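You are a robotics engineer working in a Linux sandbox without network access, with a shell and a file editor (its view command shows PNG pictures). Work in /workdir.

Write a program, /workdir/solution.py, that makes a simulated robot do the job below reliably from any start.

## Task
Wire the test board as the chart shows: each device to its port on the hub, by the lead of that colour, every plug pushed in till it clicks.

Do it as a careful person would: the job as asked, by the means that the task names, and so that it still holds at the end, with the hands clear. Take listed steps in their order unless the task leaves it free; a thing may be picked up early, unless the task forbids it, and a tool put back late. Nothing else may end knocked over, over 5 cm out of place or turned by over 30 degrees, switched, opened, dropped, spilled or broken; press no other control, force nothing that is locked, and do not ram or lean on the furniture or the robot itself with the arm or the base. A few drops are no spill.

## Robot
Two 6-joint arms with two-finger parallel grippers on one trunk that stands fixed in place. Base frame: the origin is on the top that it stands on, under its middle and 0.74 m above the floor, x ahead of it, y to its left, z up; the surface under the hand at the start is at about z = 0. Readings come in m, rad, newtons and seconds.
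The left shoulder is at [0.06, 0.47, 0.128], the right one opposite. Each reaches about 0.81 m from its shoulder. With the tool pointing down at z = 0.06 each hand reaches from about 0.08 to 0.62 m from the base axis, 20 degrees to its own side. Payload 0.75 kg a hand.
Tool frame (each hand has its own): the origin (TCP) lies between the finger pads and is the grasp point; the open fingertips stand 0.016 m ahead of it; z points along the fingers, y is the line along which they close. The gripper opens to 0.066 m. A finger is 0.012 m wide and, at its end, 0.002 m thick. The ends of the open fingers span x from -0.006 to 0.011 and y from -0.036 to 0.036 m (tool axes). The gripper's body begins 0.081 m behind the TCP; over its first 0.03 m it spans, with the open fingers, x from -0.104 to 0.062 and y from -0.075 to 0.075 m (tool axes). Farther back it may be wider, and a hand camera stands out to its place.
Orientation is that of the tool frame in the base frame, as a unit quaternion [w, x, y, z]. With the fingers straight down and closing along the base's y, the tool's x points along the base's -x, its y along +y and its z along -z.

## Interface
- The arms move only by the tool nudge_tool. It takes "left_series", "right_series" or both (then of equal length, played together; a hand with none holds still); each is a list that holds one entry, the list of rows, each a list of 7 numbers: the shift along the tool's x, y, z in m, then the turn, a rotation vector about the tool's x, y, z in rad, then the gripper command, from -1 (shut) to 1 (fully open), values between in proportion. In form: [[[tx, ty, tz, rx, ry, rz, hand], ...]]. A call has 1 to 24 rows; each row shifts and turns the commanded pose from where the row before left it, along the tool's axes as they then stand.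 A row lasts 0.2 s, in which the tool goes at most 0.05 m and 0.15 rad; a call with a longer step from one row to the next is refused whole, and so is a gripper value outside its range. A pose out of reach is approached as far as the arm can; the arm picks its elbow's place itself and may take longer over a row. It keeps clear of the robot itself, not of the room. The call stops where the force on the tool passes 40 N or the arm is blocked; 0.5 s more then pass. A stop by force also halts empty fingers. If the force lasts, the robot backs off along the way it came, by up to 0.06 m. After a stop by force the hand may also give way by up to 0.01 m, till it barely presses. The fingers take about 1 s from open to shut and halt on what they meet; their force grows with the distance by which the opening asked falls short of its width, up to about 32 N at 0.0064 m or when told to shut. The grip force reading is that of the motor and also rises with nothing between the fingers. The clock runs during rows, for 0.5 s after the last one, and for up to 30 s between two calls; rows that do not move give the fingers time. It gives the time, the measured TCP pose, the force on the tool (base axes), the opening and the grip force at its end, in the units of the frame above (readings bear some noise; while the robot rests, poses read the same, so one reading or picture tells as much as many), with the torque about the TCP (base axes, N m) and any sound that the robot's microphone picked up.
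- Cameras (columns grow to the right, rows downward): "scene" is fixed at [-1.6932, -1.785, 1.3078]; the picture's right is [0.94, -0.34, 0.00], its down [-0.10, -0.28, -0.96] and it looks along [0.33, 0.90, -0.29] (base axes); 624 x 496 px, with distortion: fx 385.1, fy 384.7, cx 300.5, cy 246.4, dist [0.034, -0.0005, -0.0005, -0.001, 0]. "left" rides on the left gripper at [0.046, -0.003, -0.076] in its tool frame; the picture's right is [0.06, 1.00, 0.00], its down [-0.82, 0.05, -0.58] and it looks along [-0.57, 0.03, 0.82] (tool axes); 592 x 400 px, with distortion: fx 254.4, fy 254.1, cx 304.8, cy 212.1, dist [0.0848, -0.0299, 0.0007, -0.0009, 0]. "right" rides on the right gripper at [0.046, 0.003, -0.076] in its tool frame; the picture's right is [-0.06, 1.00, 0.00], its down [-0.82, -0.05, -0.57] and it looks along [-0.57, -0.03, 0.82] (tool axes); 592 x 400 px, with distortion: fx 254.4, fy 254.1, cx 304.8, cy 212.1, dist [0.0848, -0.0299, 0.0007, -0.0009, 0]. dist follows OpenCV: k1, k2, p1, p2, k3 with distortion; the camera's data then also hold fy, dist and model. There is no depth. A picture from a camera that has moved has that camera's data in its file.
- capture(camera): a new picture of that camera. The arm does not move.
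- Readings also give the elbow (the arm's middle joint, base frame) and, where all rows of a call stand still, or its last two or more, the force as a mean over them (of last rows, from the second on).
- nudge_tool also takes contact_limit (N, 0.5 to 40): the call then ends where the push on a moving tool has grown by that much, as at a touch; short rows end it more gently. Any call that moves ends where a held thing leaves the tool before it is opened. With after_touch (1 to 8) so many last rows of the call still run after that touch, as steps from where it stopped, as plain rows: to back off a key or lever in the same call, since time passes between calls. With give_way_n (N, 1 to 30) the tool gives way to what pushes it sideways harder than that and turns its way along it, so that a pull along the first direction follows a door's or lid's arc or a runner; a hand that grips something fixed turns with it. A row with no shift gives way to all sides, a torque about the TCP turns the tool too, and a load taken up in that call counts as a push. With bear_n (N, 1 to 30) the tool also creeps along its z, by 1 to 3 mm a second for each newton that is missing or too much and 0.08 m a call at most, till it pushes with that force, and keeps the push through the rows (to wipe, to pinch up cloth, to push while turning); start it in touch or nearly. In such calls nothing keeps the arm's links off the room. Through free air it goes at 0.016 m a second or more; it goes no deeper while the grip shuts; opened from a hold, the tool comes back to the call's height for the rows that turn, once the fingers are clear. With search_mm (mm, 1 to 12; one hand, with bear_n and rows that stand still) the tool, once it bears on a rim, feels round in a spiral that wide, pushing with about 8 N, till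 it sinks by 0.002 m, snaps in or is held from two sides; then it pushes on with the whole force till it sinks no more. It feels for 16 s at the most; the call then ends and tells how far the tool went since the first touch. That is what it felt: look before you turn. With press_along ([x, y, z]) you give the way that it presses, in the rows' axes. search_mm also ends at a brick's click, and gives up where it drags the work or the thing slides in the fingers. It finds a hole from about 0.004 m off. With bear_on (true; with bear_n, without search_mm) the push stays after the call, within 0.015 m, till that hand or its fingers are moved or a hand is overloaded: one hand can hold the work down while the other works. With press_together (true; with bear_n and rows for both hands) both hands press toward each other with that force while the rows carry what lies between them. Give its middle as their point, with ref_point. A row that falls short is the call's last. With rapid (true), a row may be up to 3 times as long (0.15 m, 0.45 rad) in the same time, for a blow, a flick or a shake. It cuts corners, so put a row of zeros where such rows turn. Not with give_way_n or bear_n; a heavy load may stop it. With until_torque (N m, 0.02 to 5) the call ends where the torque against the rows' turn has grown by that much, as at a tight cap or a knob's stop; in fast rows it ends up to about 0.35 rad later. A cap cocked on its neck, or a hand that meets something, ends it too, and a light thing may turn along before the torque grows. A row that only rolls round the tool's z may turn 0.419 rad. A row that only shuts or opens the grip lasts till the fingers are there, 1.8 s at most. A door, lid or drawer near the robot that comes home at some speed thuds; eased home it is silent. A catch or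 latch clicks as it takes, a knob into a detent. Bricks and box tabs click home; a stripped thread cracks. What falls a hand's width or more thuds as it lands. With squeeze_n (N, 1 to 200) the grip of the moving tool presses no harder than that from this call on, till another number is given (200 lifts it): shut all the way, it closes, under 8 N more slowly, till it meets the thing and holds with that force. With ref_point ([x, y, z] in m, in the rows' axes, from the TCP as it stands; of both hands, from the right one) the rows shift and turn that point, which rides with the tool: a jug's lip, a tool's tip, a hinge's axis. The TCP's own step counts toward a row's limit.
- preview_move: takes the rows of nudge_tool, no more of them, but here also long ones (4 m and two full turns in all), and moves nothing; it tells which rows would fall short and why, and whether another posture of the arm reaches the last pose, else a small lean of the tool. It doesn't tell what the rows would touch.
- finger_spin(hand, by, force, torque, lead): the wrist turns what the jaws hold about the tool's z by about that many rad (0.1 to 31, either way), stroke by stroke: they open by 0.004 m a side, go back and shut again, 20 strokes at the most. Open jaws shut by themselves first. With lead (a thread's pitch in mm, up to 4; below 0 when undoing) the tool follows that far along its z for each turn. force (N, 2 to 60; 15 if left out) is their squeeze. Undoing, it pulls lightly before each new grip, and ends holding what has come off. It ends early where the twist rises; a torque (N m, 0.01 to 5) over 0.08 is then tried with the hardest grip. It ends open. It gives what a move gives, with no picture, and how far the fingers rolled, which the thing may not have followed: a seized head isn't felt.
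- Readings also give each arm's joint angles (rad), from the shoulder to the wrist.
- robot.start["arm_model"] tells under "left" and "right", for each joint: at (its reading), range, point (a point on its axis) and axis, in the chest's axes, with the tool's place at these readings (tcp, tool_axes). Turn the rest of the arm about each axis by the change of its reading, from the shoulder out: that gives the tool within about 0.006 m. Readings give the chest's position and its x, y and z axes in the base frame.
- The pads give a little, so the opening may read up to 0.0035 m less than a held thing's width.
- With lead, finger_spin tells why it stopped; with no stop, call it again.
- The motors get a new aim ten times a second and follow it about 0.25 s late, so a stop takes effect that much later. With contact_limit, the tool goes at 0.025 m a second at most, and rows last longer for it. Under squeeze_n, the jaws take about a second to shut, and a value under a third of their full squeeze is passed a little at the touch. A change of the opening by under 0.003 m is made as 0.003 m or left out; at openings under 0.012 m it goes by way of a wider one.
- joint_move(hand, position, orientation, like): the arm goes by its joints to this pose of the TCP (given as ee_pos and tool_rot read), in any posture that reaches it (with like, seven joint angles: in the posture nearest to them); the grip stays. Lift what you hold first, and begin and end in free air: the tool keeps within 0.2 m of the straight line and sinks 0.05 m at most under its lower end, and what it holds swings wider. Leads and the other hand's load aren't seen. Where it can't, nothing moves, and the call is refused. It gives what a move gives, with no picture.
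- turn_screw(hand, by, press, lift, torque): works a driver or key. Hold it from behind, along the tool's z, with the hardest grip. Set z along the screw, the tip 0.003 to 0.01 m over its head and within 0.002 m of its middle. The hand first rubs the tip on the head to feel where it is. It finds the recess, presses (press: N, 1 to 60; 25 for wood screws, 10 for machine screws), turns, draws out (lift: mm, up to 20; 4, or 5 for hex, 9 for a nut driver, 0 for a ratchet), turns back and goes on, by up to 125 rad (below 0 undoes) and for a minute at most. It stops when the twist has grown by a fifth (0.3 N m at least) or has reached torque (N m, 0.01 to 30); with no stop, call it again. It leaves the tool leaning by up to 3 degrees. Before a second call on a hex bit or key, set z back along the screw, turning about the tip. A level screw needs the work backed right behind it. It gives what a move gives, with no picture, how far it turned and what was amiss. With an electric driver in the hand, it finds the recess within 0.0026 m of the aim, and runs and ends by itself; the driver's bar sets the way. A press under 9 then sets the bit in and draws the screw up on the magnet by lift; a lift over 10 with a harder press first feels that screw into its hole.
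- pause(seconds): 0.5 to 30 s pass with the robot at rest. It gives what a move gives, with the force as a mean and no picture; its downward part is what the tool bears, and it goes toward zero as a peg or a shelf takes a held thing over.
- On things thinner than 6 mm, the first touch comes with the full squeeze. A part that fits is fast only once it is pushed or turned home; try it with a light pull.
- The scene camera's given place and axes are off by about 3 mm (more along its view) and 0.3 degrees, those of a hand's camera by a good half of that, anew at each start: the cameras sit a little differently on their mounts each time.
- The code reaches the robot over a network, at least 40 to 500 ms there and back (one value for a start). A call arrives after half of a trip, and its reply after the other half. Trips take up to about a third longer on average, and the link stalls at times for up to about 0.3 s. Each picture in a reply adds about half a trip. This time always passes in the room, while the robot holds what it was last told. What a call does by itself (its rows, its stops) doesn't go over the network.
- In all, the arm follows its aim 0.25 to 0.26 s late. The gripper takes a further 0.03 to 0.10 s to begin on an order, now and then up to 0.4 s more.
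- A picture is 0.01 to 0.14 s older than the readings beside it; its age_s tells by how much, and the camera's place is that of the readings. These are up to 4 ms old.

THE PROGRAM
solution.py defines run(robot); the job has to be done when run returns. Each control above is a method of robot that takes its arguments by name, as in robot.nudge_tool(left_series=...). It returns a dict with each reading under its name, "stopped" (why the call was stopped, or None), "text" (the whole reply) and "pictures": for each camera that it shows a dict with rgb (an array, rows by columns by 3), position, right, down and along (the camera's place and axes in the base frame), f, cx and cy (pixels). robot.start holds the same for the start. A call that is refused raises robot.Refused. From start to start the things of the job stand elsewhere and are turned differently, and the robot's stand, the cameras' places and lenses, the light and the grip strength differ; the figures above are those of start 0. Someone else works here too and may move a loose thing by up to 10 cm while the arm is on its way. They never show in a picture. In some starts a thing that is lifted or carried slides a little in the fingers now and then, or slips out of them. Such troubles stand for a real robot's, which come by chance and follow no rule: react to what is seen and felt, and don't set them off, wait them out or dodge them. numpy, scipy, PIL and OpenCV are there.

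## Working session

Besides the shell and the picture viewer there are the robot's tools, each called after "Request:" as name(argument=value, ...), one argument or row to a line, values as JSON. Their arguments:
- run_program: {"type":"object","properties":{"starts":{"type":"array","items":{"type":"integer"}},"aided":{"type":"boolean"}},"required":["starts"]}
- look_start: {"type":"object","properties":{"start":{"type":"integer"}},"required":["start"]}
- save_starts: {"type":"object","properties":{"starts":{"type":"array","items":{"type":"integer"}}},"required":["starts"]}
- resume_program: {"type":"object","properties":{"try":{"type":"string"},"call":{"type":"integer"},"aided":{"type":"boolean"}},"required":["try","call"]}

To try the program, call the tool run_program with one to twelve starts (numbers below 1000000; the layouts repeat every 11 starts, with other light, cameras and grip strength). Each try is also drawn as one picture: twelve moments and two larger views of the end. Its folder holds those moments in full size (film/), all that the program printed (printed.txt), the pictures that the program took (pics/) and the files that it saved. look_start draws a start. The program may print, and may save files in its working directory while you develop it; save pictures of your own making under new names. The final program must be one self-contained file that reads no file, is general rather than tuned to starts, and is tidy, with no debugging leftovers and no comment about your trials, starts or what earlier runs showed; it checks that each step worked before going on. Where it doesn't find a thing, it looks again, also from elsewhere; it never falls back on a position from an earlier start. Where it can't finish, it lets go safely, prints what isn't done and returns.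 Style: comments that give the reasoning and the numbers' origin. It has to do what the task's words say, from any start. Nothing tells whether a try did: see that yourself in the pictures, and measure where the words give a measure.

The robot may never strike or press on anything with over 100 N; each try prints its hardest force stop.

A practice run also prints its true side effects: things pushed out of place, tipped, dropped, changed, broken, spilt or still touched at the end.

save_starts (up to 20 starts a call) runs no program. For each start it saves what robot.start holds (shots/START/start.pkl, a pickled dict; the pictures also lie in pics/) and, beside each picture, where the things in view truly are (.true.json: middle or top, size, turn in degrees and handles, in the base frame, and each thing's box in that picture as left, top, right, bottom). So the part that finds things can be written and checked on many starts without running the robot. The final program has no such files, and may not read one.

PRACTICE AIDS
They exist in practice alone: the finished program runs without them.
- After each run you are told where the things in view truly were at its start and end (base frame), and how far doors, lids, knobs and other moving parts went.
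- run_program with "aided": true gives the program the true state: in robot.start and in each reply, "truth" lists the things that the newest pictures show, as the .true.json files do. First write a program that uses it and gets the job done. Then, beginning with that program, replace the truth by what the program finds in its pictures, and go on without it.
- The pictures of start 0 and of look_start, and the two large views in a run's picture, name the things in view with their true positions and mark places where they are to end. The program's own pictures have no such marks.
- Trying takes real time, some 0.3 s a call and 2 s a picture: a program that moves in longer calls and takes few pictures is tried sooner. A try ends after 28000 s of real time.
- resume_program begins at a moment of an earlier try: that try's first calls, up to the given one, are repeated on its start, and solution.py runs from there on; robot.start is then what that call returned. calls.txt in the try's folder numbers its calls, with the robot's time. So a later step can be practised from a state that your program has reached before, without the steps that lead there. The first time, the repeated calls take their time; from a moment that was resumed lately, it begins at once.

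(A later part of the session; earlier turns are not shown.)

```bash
        return (self.rgb * TABLE_RGB / np.median(self.rgb[table], axis=0)).astype(np.float32)


def likeness(off):
    """How well colours agree, from the difference of their logarithms.

    Shading changes brightness more than hue, so brightness has twice the tolerance. A plain mismatch counts below
    zero, so that it is worse than not being seen.
    """
    light = off.mean(-1)
    return np.exp(-(((off - light[..., None]) ** 2).sum(-1) / 0.3 ** 2 + light ** 2 / 0.6 ** 2) / 2) - 0.3


# ----------------------------------------------------- The board -----------------------------------------------------

# The hub and the six devices stand on one plank, with their sockets in one row in the plane x = 0.
SOCKET_Z = 40 * MM
# name: (y, shape, grey level of the face around it as a share of its rim's)
SOCKETS = {
    "battery": (330 * MM, "round", 0.45), "drive": (252 * MM, "block", 0.6), "arm": (182 * MM, "block", 0.45),
    "POWER": (119 * MM, "round", 0.12), "1": (85 * MM, "block", 0.12), "2": (51 * MM, "block", 0.12),
    "3": (17 * MM, "block", 0.12), "4": (-17 * MM, "block", 0.12), "5": (-51 * MM, "block", 0.12),
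    "USB": (-85 * MM, "flat", 0.12), "LAMP": (-119 * MM, "round", 0.12),
    "sensor": (-182 * MM, "block", 0.45), "camera": (-252 * MM, "flat", 1.3), "lamp": (-324 * MM, "round", 0.9),
}
# Width and height of a socket's dark mouth, and the width of the bright rim around it.
MOUTH = {"block": (13.0 * MM, 8.9 * MM), "flat": (13.0 * MM, 5.4 * MM), "round": (6.1 * MM, 6.1 * MM)}
RIM = 0.9 * MM
# The fronts of the devices and the hub: y from, y to, colour.
BOXES = [(0.296, 0.364, (25, 65, 125)), (0.224, 0.280, (90, 88, 85)), (0.154, 0.210, (150, 25, 15)),
         (-0.140, 0.140, (35, 32, 27)), (-0.210, -0.154, (20, 100, 90)), (-0.280, -0.224, (180, 168, 150)),
         (-0.354, -0.294, (185, 140, 10))]
PLANK_RGB = (100, 75, 35)
PLANK_EDGE = np.array([4.5, 0.5]) * MM  # x and z of the line where the plank meets the table
# Lowest and highest corners of what the hand has to keep off: the row of boxes, and the taller parts on the devices.
OBSTACLES = [((0, -0.39, 0), (0.1, 0.39, 0.066)), ((0.005, 0.15, 0), (0.1, 0.29, 0.122)),
             ((0.005, -0.36, 0), (0.1, -0.15, 0.122))]


def guess_board(picture):
    """The board's pose in the base frame and the camera's in the board's frame, roughly, from the boxes' colours."""
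    points, colours = [], []
    for y0, y1, rgb in BOXES:
        for y in np.linspace(y0 + 0.007, y1 - 0.007, int((y1 - y0) / 0.03) + 2):
            points += [(0, y, 0.022), (0, y, 0.046), (0.006, y, 0.065), (0.004, y, 0.006), (-0.01, y, 0)]
            colours += [rgb, rgb, rgb, PLANK_RGB, TABLE_RGB]
    # Adding 15 grey levels keeps the grain of dark pixels from counting as colour.
    points, wanted = np.array(points, np.float32), np.log(np.array(colours, np.float32) + 15)
    image = np.log(picture.balanced() + 15)
    eye, axes = picture.reading[:3, 3], picture.reading[:3, :3]

    def poses(v):
        """A row holds the board's x, y and heading, and the error of the camera's reading in turn and in height."""
        boards = Rotation.from_rotvec(v[:, 2:3] * [0, 0, 1]).as_matrix()
        turns = boards.transpose(0, 2, 1) @ Rotation.from_rotvec(v[:, 3:6]).as_matrix() @ axes
        return np.einsum("nji,nj->ni", boards, eye - v[:, [0, 1, 6]]), turns

    def score(v):
        places, turns = poses(v)
        uv = picture.pixels((points - places[:, None].astype(np.float32)) @ turns.astype(np.float32))
        fit = (likeness(picture.sample(image, uv) - wanted) * picture.sample(picture.clear, uv)).sum(1)
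        return fit - 0.5 * ((v[:, 3:] / errors) ** 2).sum(1)

    # The robot's description puts the hand's true pose some millimetres and 2 to 6 degrees from its reading. The
    # board is sought wherever the two arms could reach all its sockets.
    errors = np.r_[[3 * DEG] * 3, 6 * MM]
    random = np.random.default_rng(0)
    v = np.c_[random.uniform([0.15, -0.25, -20 * DEG], [0.7, 0.25, 20 * DEG], (30000, 3)),
              random.normal(0, errors, (30000, 4))]
    v, _ = evolve(score, v, np.r_[10 * MM, 10 * MM, 1.5 * DEG, errors / 3], random)
    places, turns = poses(v[None])
    return pose([v[0], v[1], 0], rotvec([0, 0, v[2]])), pose(places[0], turns[0])


def face_grid(y, z):
    return np.stack(np.broadcast_arrays(0.0, y[None, :], z[:, None]), -1)


def socket_pattern(shape, level, cell, blur):
    """A socket seen square on: its dark mouth, its bright rim and 2 mm of the face around it."""
    half = np.array(MOUTH[shape]) / 2
    ny, nz = np.ceil((half + RIM + 2 * MM) / cell).astype(int)
    y, z = np.abs(np.arange(-ny, ny + 1) * cell)[None], np.abs(np.arange(-nz, nz + 1) * cell)[:, None]
    outside = np.hypot(y, z) - half[0] if shape == "round" else np.maximum(y - half[0], z - half[1])
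    ramp = lambda d: np.clip(d / cell + 0.5, 0, 1)
    pattern = 0.06 + 0.94 * ramp(outside) + (level - 1) * ramp(outside - RIM)
    return cv2.GaussianBlur(pattern.astype(np.float32), (0, 0), blur[0] / cell, sigmaY=blur[1] / cell)


def find_sockets(picture, reach, skip=()):
    """Seeks each socket within `reach` of where the picture's pose puts it. Gives name, place, pixel and match."""
    found = []
    cell = 0.3 * MM  # the board's front is resampled square on, finer than a pixel at the nearest view
    for name, (y, shape, level) in SOCKETS.items():
        centre = np.array([0, y, SOCKET_Z])
        uv = picture.project([centre, centre + [0, MM, 0], centre + [0, 0, MM]])
        scale = np.linalg.norm(uv[1:] - uv[0], axis=1) / MM
        # Under 0.4 px a millimetre the lowest mouth is only two pixels high.
        if name in skip or scale.min() < 0.4 / MM or picture.sample(picture.clear, uv[None, :1])[0, 0] < 1:
            continue
        pattern = socket_pattern(shape, level, cell, 0.8 / scale)  # the lens blurs by about 0.8 px
        # In a view from above, an error of the pose moves the socket farther in z than in y.
        n = (reach / cell * np.array([np.clip(scale[0] / scale[1], 1, 3), 1])).astype(int) + 1
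        nz, ny = np.array(pattern.shape) // 2 + n
        grid = face_grid(y + np.arange(-ny, ny + 1) * cell, SOCKET_Z + np.arange(-nz, nz + 1) * cell)
        patch = picture.sample(picture.grey, picture.project(grid))
        # Taking off most of the local mean leaves the rim to decide, not the shadows and reflections on the face.
        sharp = lambda a: a - 0.8 * cv2.GaussianBlur(a, (0, 0), 2 * MM / cell, borderType=cv2.BORDER_REPLICATE)
        match = cv2.matchTemplate(sharp(patch), sharp(pattern), cv2.TM_CCOEFF_NORMED)
        i, j = np.unravel_index(np.argmax(match), match.shape)
        # A peak on the border is no peak, and a weak one may be the lettering above the socket.
        if not (0 < i < 2 * n[0] and 0 < j < 2 * n[1]) or match[i, j] < 0.65:
            continue
        dz = (i - n[0] + peak_offset(*match[i - 1:i + 2, j])) * cell
        dy = (j - n[1] + peak_offset(*match[i, j - 1:j + 2])) * cell
        found.append((name, centre, picture.project(centre + [0, dy, dz]), match[i, j]))
    return found


def find_plank_edge(picture, reach):
    """Seeks the plank's foot, which stays in view where the fingers hide the sockets. Gives place, pixel and normal."""
    found = []
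    cell = 0.25 * MM
    offsets = np.arange(-reach - 3 * MM, reach + 3 * MM, cell)
    strip = face_grid(np.linspace(-8 * MM, 8 * MM, 12), np.zeros(1))
    for y in np.arange(-0.36, 0.361, 0.024):
        point = np.array([PLANK_EDGE[0], y, PLANK_EDGE[1]])
        across = np.cross(point - picture.pose[:3, 3], [0, 1, 0])
        across /= np.linalg.norm(across)
        pixels = picture.project(point + strip + offsets[:, None, None] * across)
        if picture.sample(picture.clear, pixels).min() < 1:
            continue
        # The median over the 16 mm strip ignores a lead that crosses it. The edge is where red overtakes green.
        rgb = np.median(picture.sample(picture.rgb, pixels), axis=1)
        scale = np.linalg.norm(pixels[-1, 0] - pixels[0, 0]) / len(offsets)
        slope = gaussian_filter1d(rgb[:, 0] - rgb[:, 1], 1.0 / scale, order=1)
        k = int(np.argmax(slope))
        n = int(3 * MM / cell)
        if not n <= k < len(slope) - n:
            continue
        # It counts only with green 3 mm before it and brown 3 mm behind it.
        table, wood = rgb[k - n], rgb[k + n]
        if not (table[1] > 1.05 * table[0] and 1.05 * wood[1] < wood[0] < 1.6 * wood[1] and wood[1] > 1.2 * wood[2]):
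            continue
        seen = point + across * (offsets[k] + cell * peak_offset(*slope[k - 1:k + 2]))
        a, b = picture.project([seen, seen + [0, MM, 0]])
        along = (b - a) / np.linalg.norm(b - a)
        found.append((point, a, np.array([-along[1], along[0]])))
    return found


# ----------------------------------------------------- The chart -----------------------------------------------------

# The chart stands behind the board. It shows a row of devices and, below them, a dark bar with the hub's ports. A line
# leaves each device downward and enters its port from above, so the colours at these ends tell the wiring and the
# crossings between them needn't be traced. Places on it are in mm: u to the left, v up from the row of devices.
DEVICES = ["battery", "drive", "arm", "sensor", "camera", "lamp"]
PORTS = ["POWER", "1", "2", "3", "4", "5", "USB", "LAMP"]
DEVICE_U, PORT_U = (2.5 - np.arange(6)) * 67.4, (3.5 - np.arange(8)) * 49.0
# The devices' colours as a share of the paper's, and the hues of the printed lines.
DEVICE_INKS = [(0.3, 0.42, 0.7), (0.52, 0.51, 0.53), (0.8, 0.28, 0.26), (0.28, 0.6, 0.6), (1, 1, 1), (1, 0.82, 0.28)]
LINE_HUES = {"red": 3, "orange": 25, "yellow": 50, "blue": 220, "purple": 272}
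# Where to seek it, as x, y, z, turn and backward lean of the row of devices: the middle of the search and its spread.
CHART_MIDDLE = np.array([0.255, 0, 0.199, 0, 27 * DEG])
CHART_SPREAD = np.array([0.02, 0.1, 0.01, 4 * DEG, 3 * DEG])


def chart_pixels(picture, charts, places):
    """The pixels of these places on the chart, for each of several poses of the chart."""
    x, y, z, yaw, lean = charts.T[:, :, None].astype(np.float32)
    left, up = np.array(list(places), np.float32).T * MM
    back = up * np.sin(lean)
    points = [x + back * np.cos(yaw) - left * np.sin(yaw), y + back * np.sin(yaw) + left * np.cos(yaw),
              z + up * np.cos(lean)]
    return picture.project(np.stack(points, -1))


def find_chart(picture, rgb):
    """The chart's pose, from the devices' colours, the paper around them and the bar's upper edge; or None."""
    marks = [(u + du, v, ink) for u, ink in zip(DEVICE_U, DEVICE_INKS) for du in (-25, 0, 25) for v in (-12, 12)]
    marks += [(u + du, v, (1, 1, 1)) for u in DEVICE_U for du, v in ((-20, -22), (20, -22), (-34, 0), (34, 0), (0, 22))]
    for u in np.r_[PORT_U - 20, PORT_U + 20]:
        marks += [(u, -116, (1, 1, 1)), (u, -126, (0.28, 0.27, 0.28))]
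    places, inks = [mark[:2] for mark in marks], np.log(np.array([mark[2] for mark in marks], np.float32) + 0.1)
    image = np.log(rgb + 0.1)

    def score(charts):
        uv = chart_pixels(picture, charts, places)
        fit = (likeness(picture.sample(image, uv) - inks) * picture.sample(picture.clear, uv)).sum(1)
        return fit - 0.5 * (((charts - CHART_MIDDLE) / CHART_SPREAD) ** 2).sum(1)

    random = np.random.default_rng(0)
    chart, best = evolve(score, random.normal(CHART_MIDDLE, CHART_SPREAD, (20000, 5)), CHART_SPREAD / 5, random)
    note("chart", np.r_[chart[:3] / MM, chart[3:] / DEG], round(best / len(marks), 2))  # DBG
    return chart if best >= 0.3 * len(marks) else None  # a perfect match scores 0.7 a mark


def line_misfits(across):
    """How badly each colour fits a line, from its cross-section in steps of 1 mm with bare paper at both ends."""
    across = across / np.maximum(across[:3].mean(0), across[-3:].mean(0))
    hues, saturations, _ = cv2.cvtColor(across[None, 8:-8], cv2.COLOR_RGB2HSV)[0].T
    hue, coloured = hues[np.argmax(saturations)], np.clip(saturations.max() / 0.25 - 0.5, 0, 1)
    # The white line shows only by its grey outline, which tells it from a port without a line.
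    outlined = np.clip((1 - across[6:-6].mean(1).min()) / 0.08, 0, 1)
    misfits = [min(abs((hue - h + 180) % 360 - 180) / 40, 1) + 1 - coloured for h in LINE_HUES.values()]
    return misfits + [coloured + 1 - outlined]


def read_chart(picture):
    """The wiring as {colour: (device, port)}, or None if this picture doesn't show it beyond doubt."""
    # The brighter half of the field between the devices and the bar is bare paper, which sets the white balance.
    field = itertools.product(range(-80, 81, 4), range(-110, -20, 4))
    middle = picture.sample(picture.rgb, chart_pixels(picture, CHART_MIDDLE[None], field))[0]
    rgb = picture.rgb / np.median(middle[middle.sum(1) >= np.median(middle.sum(1))], axis=0)
    chart = find_chart(picture, rgb)
    if chart is None:
        return None
    ends = []
    for names, us, vs in ((DEVICES, DEVICE_U, (-51, -53, -55)), (PORTS, PORT_U, (-106, -110, -114))):
        misfits = []
        for u in us:
            places = itertools.product(u + np.arange(-16, 17), vs)
            uv = chart_pixels(picture, chart[None], places).reshape(-1, len(vs), 2)
            if picture.sample(picture.clear, uv).min() < 1:
                return None
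            misfits.append(line_misfits(picture.sample(rgb, uv).mean(1)))
        # Each colour is used once, which settles a doubt between neighbouring hues.
        colours, chosen = linear_sum_assignment(np.transpose(misfits))
        note("   ", [names[k] for k in chosen], np.transpose(misfits)[colours, chosen] * 10, np.array(misfits)[:, -1] * 10)  # DBG
        if np.transpose(misfits)[colours, chosen].max() > 0.6:
            return None
        ends.append([names[k] for k in chosen])
    wiring = dict(zip([*LINE_HUES, "white"], zip(*ends)))
    # A lead has like plugs at both ends, so a pair of unlike sockets means a misreading.
    return wiring if all(SOCKETS[device][1] == SOCKETS[port][1] for device, port in wiring.values()) else None


# ----------------------------------------------------- The plugs -----------------------------------------------------

# A plug is a box with rounded edges. It has a metal nose in front and a tapered boot, where the lead enters, behind.
BODY = np.array([28, 15, 14]) * MM
ROUNDING = 1.8 * MM
BOOT_LENGTH, BOOT_RADIUS = 10 * MM, 4.5 * MM
NOSE = {"round": 8 * MM, "flat": 8 * MM, "block": 12 * MM}
# What has a plug's colour: its body, its boot and the first piece of lead. On a white plug the nose looks white too.
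PLUG_PARTS = [box_corners(-14 * MM, 14 * MM, 14 * MM, 13 * MM), box_corners(-24 * MM, -14 * MM, 6.5 * MM, 6.5 * MM),
              box_corners(-34 * MM, -24 * MM, 3.5 * MM, 3.5 * MM)]
FLAT_NOSE = box_corners(14 * MM, 21 * MM, 11 * MM, 4 * MM)
HALF_TURN = pose(rotation=np.diag([-1.0, -1.0, 1.0]))
# How far a plug may be from the expected pose, along and about its own axes. One picture tells little of depth and
# tilt, so these are held tight wherever the table, the pads or a socket settle them.
LYING = np.r_[2 * MM, 3 * MM, 0.5 * MM, 1 * DEG, 1 * DEG, 8 * DEG]
PROPPED = np.r_[5 * MM, 5 * MM, 3 * MM, 15 * DEG, 10 * DEG, 15 * DEG]
SEEN_LYING = np.r_[3 * MM, 3 * MM, 0.2 * MM, DEG, DEG, 5 * DEG]
SEEN_PROPPED = np.r_[3 * MM, 3 * MM, 2 * MM, 8 * DEG, 6 * DEG, 5 * DEG]
HELD = np.r_[0.5 * MM, MM, 0.4 * MM, DEG, 0.6 * DEG, DEG]
SLID = np.r_[5 * MM, MM, 2 * MM, DEG, 10 * DEG, DEG]
IN_SOCKET = np.r_[3 * MM, MM, 0.5 * MM, DEG, DEG, 3 * DEG]


def seat(socket, out=0.0):
    """The pose of a plug that is home in this socket, or `out` short of it."""
    return pose([-BODY[0] / 2 - out, SOCKETS[socket][0], SOCKET_Z])


def same(plug, other):
    """Whether two sightings are of one plug: two plugs can't lie closer than their width."""
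    return np.linalg.norm(plug[:3, 3] - other[:3, 3]) < 0.013


def body_outline(eye):
    """Points on the plug's outline as seen from `eye`, and the outward direction at each (plug frame)."""
    core = BODY / 2 - ROUNDING
    points, normals, corners = [], [], {}
    # A rounded edge belongs to the outline where the line of sight grazes it.
    for axis, sj, sk in itertools.product(range(3), (-1, 1), (-1, 1)):
        j, k = (axis + 1) % 3, (axis + 2) % 3
        middle, normal = np.zeros(3), np.zeros(3)
        middle[j], middle[k] = sj * core[j], sk * core[k]
        view = eye - middle
        normal[j], normal[k] = view[k], -view[j]
        normal *= np.sign(normal[j] * sj + normal[k] * sk) / np.linalg.norm(normal)
        if min(normal[j] * sj, normal[k] * sk) >= 0:
            edge = middle + np.outer(np.linspace(-1, 1, (14, 12, 7)[axis]), np.eye(3)[axis] * core)
            points += list(edge)
            normals += [normal] * len(edge)
            for end in (edge[0], edge[-1]):
                corners.setdefault(tuple(end), []).append(normal)
    for corner, sides in corners.items():
        for share in (0.33, 0.67):
            points.append(corner)
            normals.append(share * sides[0] + (1 - share) * sides[-1])
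    normals = np.array(normals) / np.linalg.norm(normals, axis=1, keepdims=True)
    points = np.array(points) + ROUNDING * normals
    # Where the boot or the lead is in line with a point, there is the same colour on both sides and no edge to see.
    rays = (points - eye) / np.linalg.norm(points - eye, axis=1, keepdims=True)
    keep = np.ones(len(points), bool)
    for back in np.linspace(2 * MM, 2 * BOOT_LENGTH, 12):
        radius = np.interp(back, [0, BOOT_LENGTH], [BOOT_RADIUS, 3 * MM]) + 0.6 * MM
        keep &= np.linalg.norm(np.cross(rays, [-BODY[0] / 2 - back, 0, 0] - eye), axis=1) > radius
    return points[keep], normals[keep]


def outline_edges(picture, colour, plug, camera, reach, darker):
    """Seeks the plug's edge across its expected outline, `reach` pixels each way.

    An edge is where the plug's colour ends, or falls below the share `darker` of its brightness, as it does in its
    glow on the table or the fingers. Gives point, pixel and normal for each, and how many could have been found.
    """
    points, normals = body_outline(apply(inverse(plug), camera[:3, 3]))
    if colour == "white" and reach > 3:  # a wide search would take the nose's tip for the body's front
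        points, normals = points[normals[:, 0] < 0.1], normals[normals[:, 0] < 0.1]
    uv = picture.project(apply(plug, points), camera)
    out = picture.project(apply(plug, points + MM * normals), camera) - uv
    out /= np.linalg.norm(out, axis=1, keepdims=True)
    # There are four samples to a pixel, so 12 samples are the 3 px that are looked at on either side of an edge.
    offsets = np.arange(-reach - 3, reach + 3.01, 0.25)
    lines, sideways = uv[:, None] + offsets[None, :, None] * out[:, None], out[:, None, ::-1] * [1, -1]
    inside = picture.sample(picture.mask(colour), lines)
    clear = picture.sample(picture.clear, lines)
    rgb = np.mean([picture.sample(picture.rgb, lines + s * sideways) for s in (-1, 0, 1)], axis=0)
    window = np.lib.stride_tricks.sliding_window_view
    own, light = window(inside, 6, axis=1).mean(-1), window(rgb.max(-1), 6, axis=1).mean(-1)
    darker = np.where((colour == "white") & (normals[:, :1] > 0.1), 0.88, darker)  # the nose is only a little greyer
    leaves = (own[:, 1:-18] > 0.7) & ((own[:, 18:-1] < 0.5) | (light[:, 18:-1] < darker * light[:, 1:-18]))
    seen = window(clear, 25, axis=1).min(-1) > 0.99
    strength = np.linalg.norm(gaussian_filter1d(rgb, 3, axis=1, order=1), axis=2)
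    peak = (strength[:, 12:-12] >= strength[:, 11:-13]) & (strength[:, 12:-12] > strength[:, 13:-11])
    worth = strength[:, 12:-12] * (peak & seen & leaves) / (1 + (offsets[12:-12] / reach) ** 2)
    found = []
    for i, k in enumerate(np.argmax(worth, axis=1)):
        if worth[i, k] > 0:
            offset = offsets[k + 12] + 0.25 * peak_offset(*strength[i, k + 11:k + 14])
            found.append((points[i], uv[i] + out[i] * offset, out[i]))
    # Hidden points are excused, but no more than 30 % of them: a glimpse of an edge is not yet a plug.
    return found, max(clear[:, np.abs(offsets) <= 3].min(1).sum(), len(found), 0.7 * len(points))


def fit_plug(picture, colour, expected, spread, camera, reaches=(6, 3, 2), darker=0.45):
    """Fits a plug's outline to the picture. Gives its pose and the share of the outline that lies on an edge."""
    v = np.zeros(6)
    information = np.diag(1 / np.asarray(spread) ** 2)
    share = 0.0
    for reach in reaches:
        found, total = outline_edges(picture, colour, expected @ step_pose(v), camera, reach, darker)
        if len(found) < 8:
            return expected @ step_pose(v), 0.0
        points, seen, normals = (np.array(column) for column in zip(*found))

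        def misses(w):
            pixels = picture.project(apply(expected @ step_pose(w), points), camera)
            return ((pixels - seen) * normals).sum(1) / 0.6  # in units of an edge's scatter, 0.6 px

        for tolerance in (2 * reach, reach, 1.5):  # stray edges lose their weight step by step
            r, J = jacobian(misses, v)
            weight = 1 / (1 + (r / tolerance) ** 2)
            v = v - np.linalg.solve(information + J.T @ (J * weight[:, None]), J.T @ (weight * r) + information @ v)
        share = np.sum(np.abs(misses(v)) < 2) / total
    return expected @ step_pose(v), share


def boot_evidence(picture, mask, plug):
    """From 0.5 if the plug's colour shows where this pose has its boot, to -0.5 if it doesn't; 0 if that is hidden."""
    pixels = picture.project(apply(plug, [[(x * MM, 0, MM) for x in range(-26, -17)]]))
    return np.mean((picture.sample(mask, pixels) - 0.5) * picture.sample(picture.clear, pixels))


def rough_pose(plan, known, middle, eye, shapes):
    """The lying pose near `middle` whose shadow on the plan (1 mm a cell, centred there) covers the colour best."""
    rated, half = [], len(plan) // 2 - 14  # this leaves half a plug's length to shift by
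    for parts, yaw in itertools.product(shapes, np.arange(0, 360, 10) * DEG):
        drawn = np.zeros((2 * half + 1, 2 * half + 1), np.float32)
        for part in parts:
            p = apply(pose(middle, rotvec([0, 0, yaw])), part)
            p = eye + (p - eye) * ((middle[2] - eye[2]) / (p[:, 2:] - eye[2]))
            corners = (((p - middle)[:, 1::-1] / MM + half) * 4).astype(np.int32)
            cv2.fillConvexPoly(drawn, cv2.convexHull(corners), 1.0, shift=2)
        both, own = (cv2.matchTemplate(image, drawn, cv2.TM_CCORR) for image in (plan * known, known))
        _, best, _, (j, i) = cv2.minMaxLoc(both / (own + (plan * known).sum() - both + 1))  # overlap over union
        rated.append((best, pose(middle + np.array([i - 14, j - 14, 0]) * MM, rotvec([0, 0, yaw]))))
    return max(rated, key=lambda pair: pair[0])[1]


def find_plugs(whole, colour):
    """The loose plugs of this colour in a picture from above, each with the share of its outline that was found."""
    mask, picture, white = whole.mask(colour), whole.without_leads(colour), colour == "white"
    # A plan of the table in front of the board, at the height of a lying plug's middle, with 1 mm a cell.
    eye, level = picture.pose[:3, 3], BODY[2] / 2
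    xs = np.arange(eye[0] - 0.3, min(eye[0] + 0.4, -5 * MM), MM)
    ys = np.arange(eye[1] - 0.35, eye[1] + 0.35, MM)
    if len(xs) < 20:
        return []
    pixels = picture.project(np.stack(np.broadcast_arrays(xs[:, None], ys[None], level), -1))
    plan, known = picture.sample(mask * whole.clear, pixels), picture.sample(picture.clear, pixels)
    # A 7 mm disc doesn't fit into a lead but does into a plug. Closing then mends a plug that a lead cuts in two.
    disc = lambda size: cv2.getStructuringElement(cv2.MORPH_ELLIPSE, (size, size))
    solid = cv2.morphologyEx((plan > 0.5).astype(np.uint8), cv2.MORPH_OPEN, disc(7))
    solid = cv2.morphologyEx(cv2.morphologyEx(solid, cv2.MORPH_CLOSE, disc(9)), cv2.MORPH_OPEN, disc(9))
    _, _, stats, middles = cv2.connectedComponentsWithStats(solid)
    plugs, shapes = [], [PLUG_PARTS] + [PLUG_PARTS + [FLAT_NOSE]] * white
    for area, (j, i) in zip(stats[1:, cv2.CC_STAT_AREA], np.round(middles[1:]).astype(int)):
        if not 150 < area < 2500:  # from a third of a plug's top (420 square mm) to two plugs seen at a slant
            continue
        windows = (np.pad(a, 50)[i:i + 101, j:j + 101] for a in (plan, known))
        rough = rough_pose(*windows, np.array([xs[i], ys[j], level]), eye, shapes)
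        plug, share = fit_plug(picture, colour, rough, LYING, picture.pose)
        if share < 0.8:  # it may rest on a lead; this is believed if it fits clearly better and stays above the table
            propped, better = fit_plug(picture, colour, rough @ pose([0, 0, 2 * MM]), PROPPED, picture.pose)
            if better > share + 0.15 and apply(propped, PLUG_PARTS[0])[:, 2].min() > -1.5 * MM:
                plug, share = propped, better
        # The boot tells back from front. A reflection in the table is dimmer than a plug's top.
        lead = boot_evidence(picture, mask, plug) - boot_evidence(picture, mask, plug @ HALF_TURN)
        top = picture.project(apply(plug, columns(range(-12, 13, 4), (-6, 0, 6), [7])))
        bright = np.median(picture.sample(picture.rgb, top).max(-1)) > (0.9 if white else 0.6) * whole.table[1]
        outlined = share > (0.65 if area < 800 else 0.55)  # two plugs that touch have no edge between them
        if outlined and abs(lead) > 0.15 and picture.sample(whole.clear, top).mean() > 0.8 and bright:
            plugs.append((plug if lead > 0 else plug @ HALF_TURN, share))
    return plugs


def absent(picture, colour, plug):
    """Whether the picture shows this plug's place, and no plug of that colour there."""
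    top = picture.project(apply(plug, columns(np.arange(-12, 3, 2), np.arange(-4, 5, 2), [7])))
    return picture.sample(picture.clear, top).min() > 0.99 and picture.sample(picture.mask(colour), top).mean() < 0.3


def stands_out(picture, colour, socket):
    """How far a plug stands out of its socket: None if the picture can't tell, infinite if no plug is there."""
    # It may be home, at the detent 4 mm before that, or with its nose barely in.
    fits = [fit_plug(picture, colour, seat(socket, out * MM), IN_SOCKET, picture.pose, darker=0.6) for out in (0, 4, 8)]
    plug, share = max(fits, key=lambda fit: fit[1])
    note("   stands", socket, [(round((seat(socket)[0, 3] - p[0, 3]) / MM, 1), round(s, 2)) for p, s in fits])  # DBG
    if share > 0.6:
        return seat(socket)[0, 3] - plug[0, 3]
    return np.inf if absent(picture, colour, seat(socket)) else None


class Clutter:
    """Tells where leads run near a plug. A point in space can hold one only if every picture shows a lead there."""

    def __init__(self, colour, plug, pictures):
        self.views = []
        for picture in pictures:
            masks = {c: cv2.morphologyEx(picture.mask(c), cv2.MORPH_OPEN, np.ones((3, 3), np.uint8)) for c in COLOURS}
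            # The plug itself, the first piece of its own lead and its metal nose are not in the way.
            for own in SHADES.get(colour, [colour]):
                picture.cover(masks[own], apply(plug, box_corners(-16 * MM, 16 * MM, 20 * MM, 17 * MM)))
                picture.cover(masks[own], apply(plug, box_corners(-70 * MM, 0, 13 * MM, 15 * MM)))
            picture.cover(masks["white"], apply(plug, box_corners(13 * MM, 28 * MM, 15 * MM, 10 * MM)))
            self.views.append((picture, np.max(list(masks.values()), axis=0)))

    def share(self, points):
        """The share of these columns of points that a lead passes through."""
        taken, seen = np.ones(points.shape[:2], np.float32), np.zeros(points.shape[:2], bool)
        for picture, leads in self.views:
            eye, pixels = picture.pose[:3, 3], picture.project(points)
            # Against the coloured board a lead can't be told, so only lines of sight that end on the table count.
            behind = eye[0] + (points[..., 0] - eye[0]) * eye[2] / np.maximum(eye[2] - points[..., 2], MM)
            known = (picture.sample(picture.clear, pixels) > 0.99) & (behind < 2 * MM)
            taken, seen = np.where(known, np.minimum(taken, picture.sample(leads, pixels)), taken), seen | known
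        return float((taken * seen > 0.5).any(axis=1).mean())


# ------------------------------------------------ Where an arm truly is ------------------------------------------------

class Kinematics:
    """The robot's own model of an arm, in the base frame."""

    JOINTS = [0, 1, 3, 4, 5, 6]  # of the seven angles that are read, the third belongs to no joint and stays zero

    def __init__(self, model, chest):
        self.home = np.array(model["at"], float)[self.JOINTS]
        self.range = np.array(model["range"], float)[self.JOINTS]
        self.points = apply(chest, np.array(model["point"], float)[self.JOINTS])
        axes = np.array(model["axis"], float)[self.JOINTS] @ chest[:3, :3].T
        self.axes = axes / np.linalg.norm(axes, axis=1, keepdims=True)
        self.tool = chest @ pose(model["tcp"], nearest_rotation(np.array(model["tool_axes"]).T))

    def forward(self, q, with_jacobian=False):
        T, axes, points = np.eye(4), [], []
        for axis, point, angle in zip(self.axes, self.points, q - self.home):
            axes.append(T[:3, :3] @ axis)
            points.append(apply(T, point))
            R = rotvec(axis * angle)
            T = T @ pose(point - R @ point, R)
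        T = T @ self.tool
        if not with_jacobian:
            return T
        return T, np.vstack([np.cross(axes, T[:3, 3] - np.array(points)).T, np.array(axes).T])

    def solve(self, target, q):
        """The joint angles for a tool pose. Steps of 0.3 rad at most keep them in the posture of q."""
        q = np.array(q, float)
        for _ in range(60):
            T, J = self.forward(q, True)
            error = difference(target, T)
            if np.abs(error).max() < 1e-7:
                break
            change = np.linalg.solve(J.T @ J + 1e-6 * np.eye(6), J.T @ error)
            q += change * min(1.0, 0.3 / np.abs(change).max())
        return q


class Calibration:
    """A Kalman filter that turns an arm's joint readings into true poses in the board's frame.

    Its state has four times six numbers: the base frame's pose on the board, the offsets of the joints, the camera's
    offset on its mount, and an error at the tool that holds only near the present posture (play and sag).
    """

    LOCAL = np.r_[[0.35 * MM] * 3, [0.1 * DEG] * 3]  # what the other three parts leave unexplained
    SURPRISE = np.r_[np.zeros(6), [1 * DEG] * 6, np.zeros(12)]  # added doubt when nothing is where it is expected

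    def __init__(self, kinematics, mount):
        self.kinematics, self.mount = kinematics, mount
        self.reset(np.eye(4))

    def reset(self, board):
        self.state = np.zeros(24)
        self.state[:6] = difference(inverse(board), np.eye(4))
        # Board and robot stand on the same level top. The hand's 2 to 6 degrees arise mostly in the light wrist
        # joints. The camera's figures are those of the robot's description.
        spread = np.r_[20 * MM, 20 * MM, 2 * MM, 0.2 * DEG, 0.2 * DEG, 4 * DEG,
                       np.array([1, 1, 1.5, 3.5, 3.5, 3.5]) * DEG, [1.5 * MM] * 3, [0.25 * DEG] * 3, self.LOCAL]
        self.covariance = np.diag(spread ** 2)
        self.q = None

    def to_base(self, point):
        return apply(inverse(step_pose(self.state[:6])), point)

    def tool(self, q, state=None):
        s = self.state if state is None else state
        return step_pose(s[:6]) @ self.kinematics.forward(q + s[6:12]) @ step_pose(s[18:])

    def camera_on_tool(self, state=None):
        return self.mount @ step_pose((self.state if state is None else state)[12:18])

    def camera(self, q, state=None):
        return self.tool(q, state) @ self.camera_on_tool(state)

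    def joints_for(self, target, q):
        """The joint readings at which the tool truly has this pose."""
        s = self.state
        wanted = inverse(step_pose(s[:6])) @ target @ inverse(step_pose(s[18:]))
        return self.kinematics.solve(wanted, q + s[6:12]) - s[6:12]

    def moved_to(self, q):
        """Lets the local error fade: after 0.4 rad in the joints a third of it is left."""
        if self.q is not None:
            keep = 0.9 * np.exp(-np.linalg.norm(q - self.q) / 0.4)
            fade = np.r_[np.ones(18), [keep] * 6]
            self.state = self.state * fade
            self.covariance = self.covariance * np.outer(fade, fade)
            self.covariance[18:, 18:] += np.diag(self.LOCAL ** 2) * (1 - keep ** 2)
        self.q = q

    def update(self, picture, q, skip=(), guess=None):
        """Learns from a picture and sets its pose. Gives the names of the sockets that were used."""
        self.moved_to(q)
        # The hub's sockets repeat every 34 mm, so a rough guess is also tried to either side.
        guesses = [None] if guess is None else [pose([0, y * MM, 0]) @ guess for y in (0, -20, 20)]
        fits = [self.fit(picture, q, skip, guess, self.covariance) for guess in guesses]
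        state, covariance, sockets, edges = max(fits, key=lambda fit: sum(fit[2].values()))
        if not sockets and edges < 3:
            # A wider search finds false marks more easily, so it needs two of them or one that is beyond doubt.
            wider = self.fit(picture, q, skip, guess, self.covariance + np.diag(self.SURPRISE ** 2))
            note("   wider", wider[2:])  # DBG
            if len(wider[2]) + wider[3] / 4 >= 2 or max(wider[2].values(), default=0) > 0.85:
                state, covariance, sockets, edges = wider
        self.state, self.covariance = state, covariance
        picture.pose = self.camera(q)
        self.edges = edges  # DBG
        return list(sockets)

    def fit(self, picture, q, skip, guess, covariance):
        """Gives the new state and covariance, the sockets that agree with it and how many edge points do."""
        prior, information = self.state, np.linalg.inv(covariance)
        state, used, edges = prior, {}, 0
        for _ in range(0 if guess is None else 3):
            r, J = jacobian(lambda s: difference(self.camera(q, s), guess) / MM, state)
            state = state - np.linalg.solve(information + J.T @ J, J.T @ r + information @ (state - prior))
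        for _ in range(4):
            picture.pose = self.camera(q, state)
            # The search reaches four standard deviations, but less than halfway to the next socket.
            ahead = np.array([0, np.clip(picture.pose[1, 3], -0.33, 0.33), SOCKET_Z])
            on_camera = apply(inverse(picture.pose), ahead)
            _, J = jacobian(lambda s: apply(self.camera(q, s), on_camera), state)
            reach = np.clip(4 * np.sqrt(np.trace(J @ covariance @ J.T)), 3 * MM, 15 * MM)
            sockets, edge = find_sockets(picture, reach, skip), find_plank_edge(picture, reach)
            if len(sockets) + len(edge) == 0:
                break
            # A socket counts in two directions, good to 0.2 px if it matches well. An edge counts in one, to 0.7 px.
            points = np.array([s[1] for s in sockets for _ in (0, 1)] + [e[0] for e in edge])
            seen = np.array([s[2] for s in sockets for _ in (0, 1)] + [e[1] for e in edge])
            normals = np.array([n for _ in sockets for n in ((1, 0), (0, 1))] + [e[2] for e in edge], float)
            noise = np.r_[[0.2 + 2 * max(0, 0.9 - s[3]) for s in sockets for _ in (0, 1)], [0.7] * len(edge)]
            misses = lambda s: ((picture.project(points, self.camera(q, s)) - seen) * normals).sum(1) / noise
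            for tolerance in (30, 10, 5, 3, 2, 2):  # false marks lose their weight step by step
                r, J = jacobian(misses, state)
                size = np.abs(r)
                size[:2 * len(sockets)] = np.repeat(np.hypot(*r[:2 * len(sockets)].reshape(-1, 2).T), 2)
                weight = 1 / (1 + (size / tolerance) ** 2) ** 2
                covariance = np.linalg.inv(information + J.T @ (J * weight[:, None]))
                state = state - covariance @ (J.T @ (weight * r) + information @ (state - prior))
            used = {s[0]: s[3] for s, w in zip(sockets, weight[::2]) if w > 0.15}
            edges = int(np.sum(weight[2 * len(sockets):] > 0.15))
            if reach < 5 * MM:
                break
        return state, covariance, used, edges
E
python -c "import core"; awk 'length>120 && !/# DBG$/ {print FILENAME":"FNR": "length}' core.py
```

```text
1362 lines
core.py:702: 121
```

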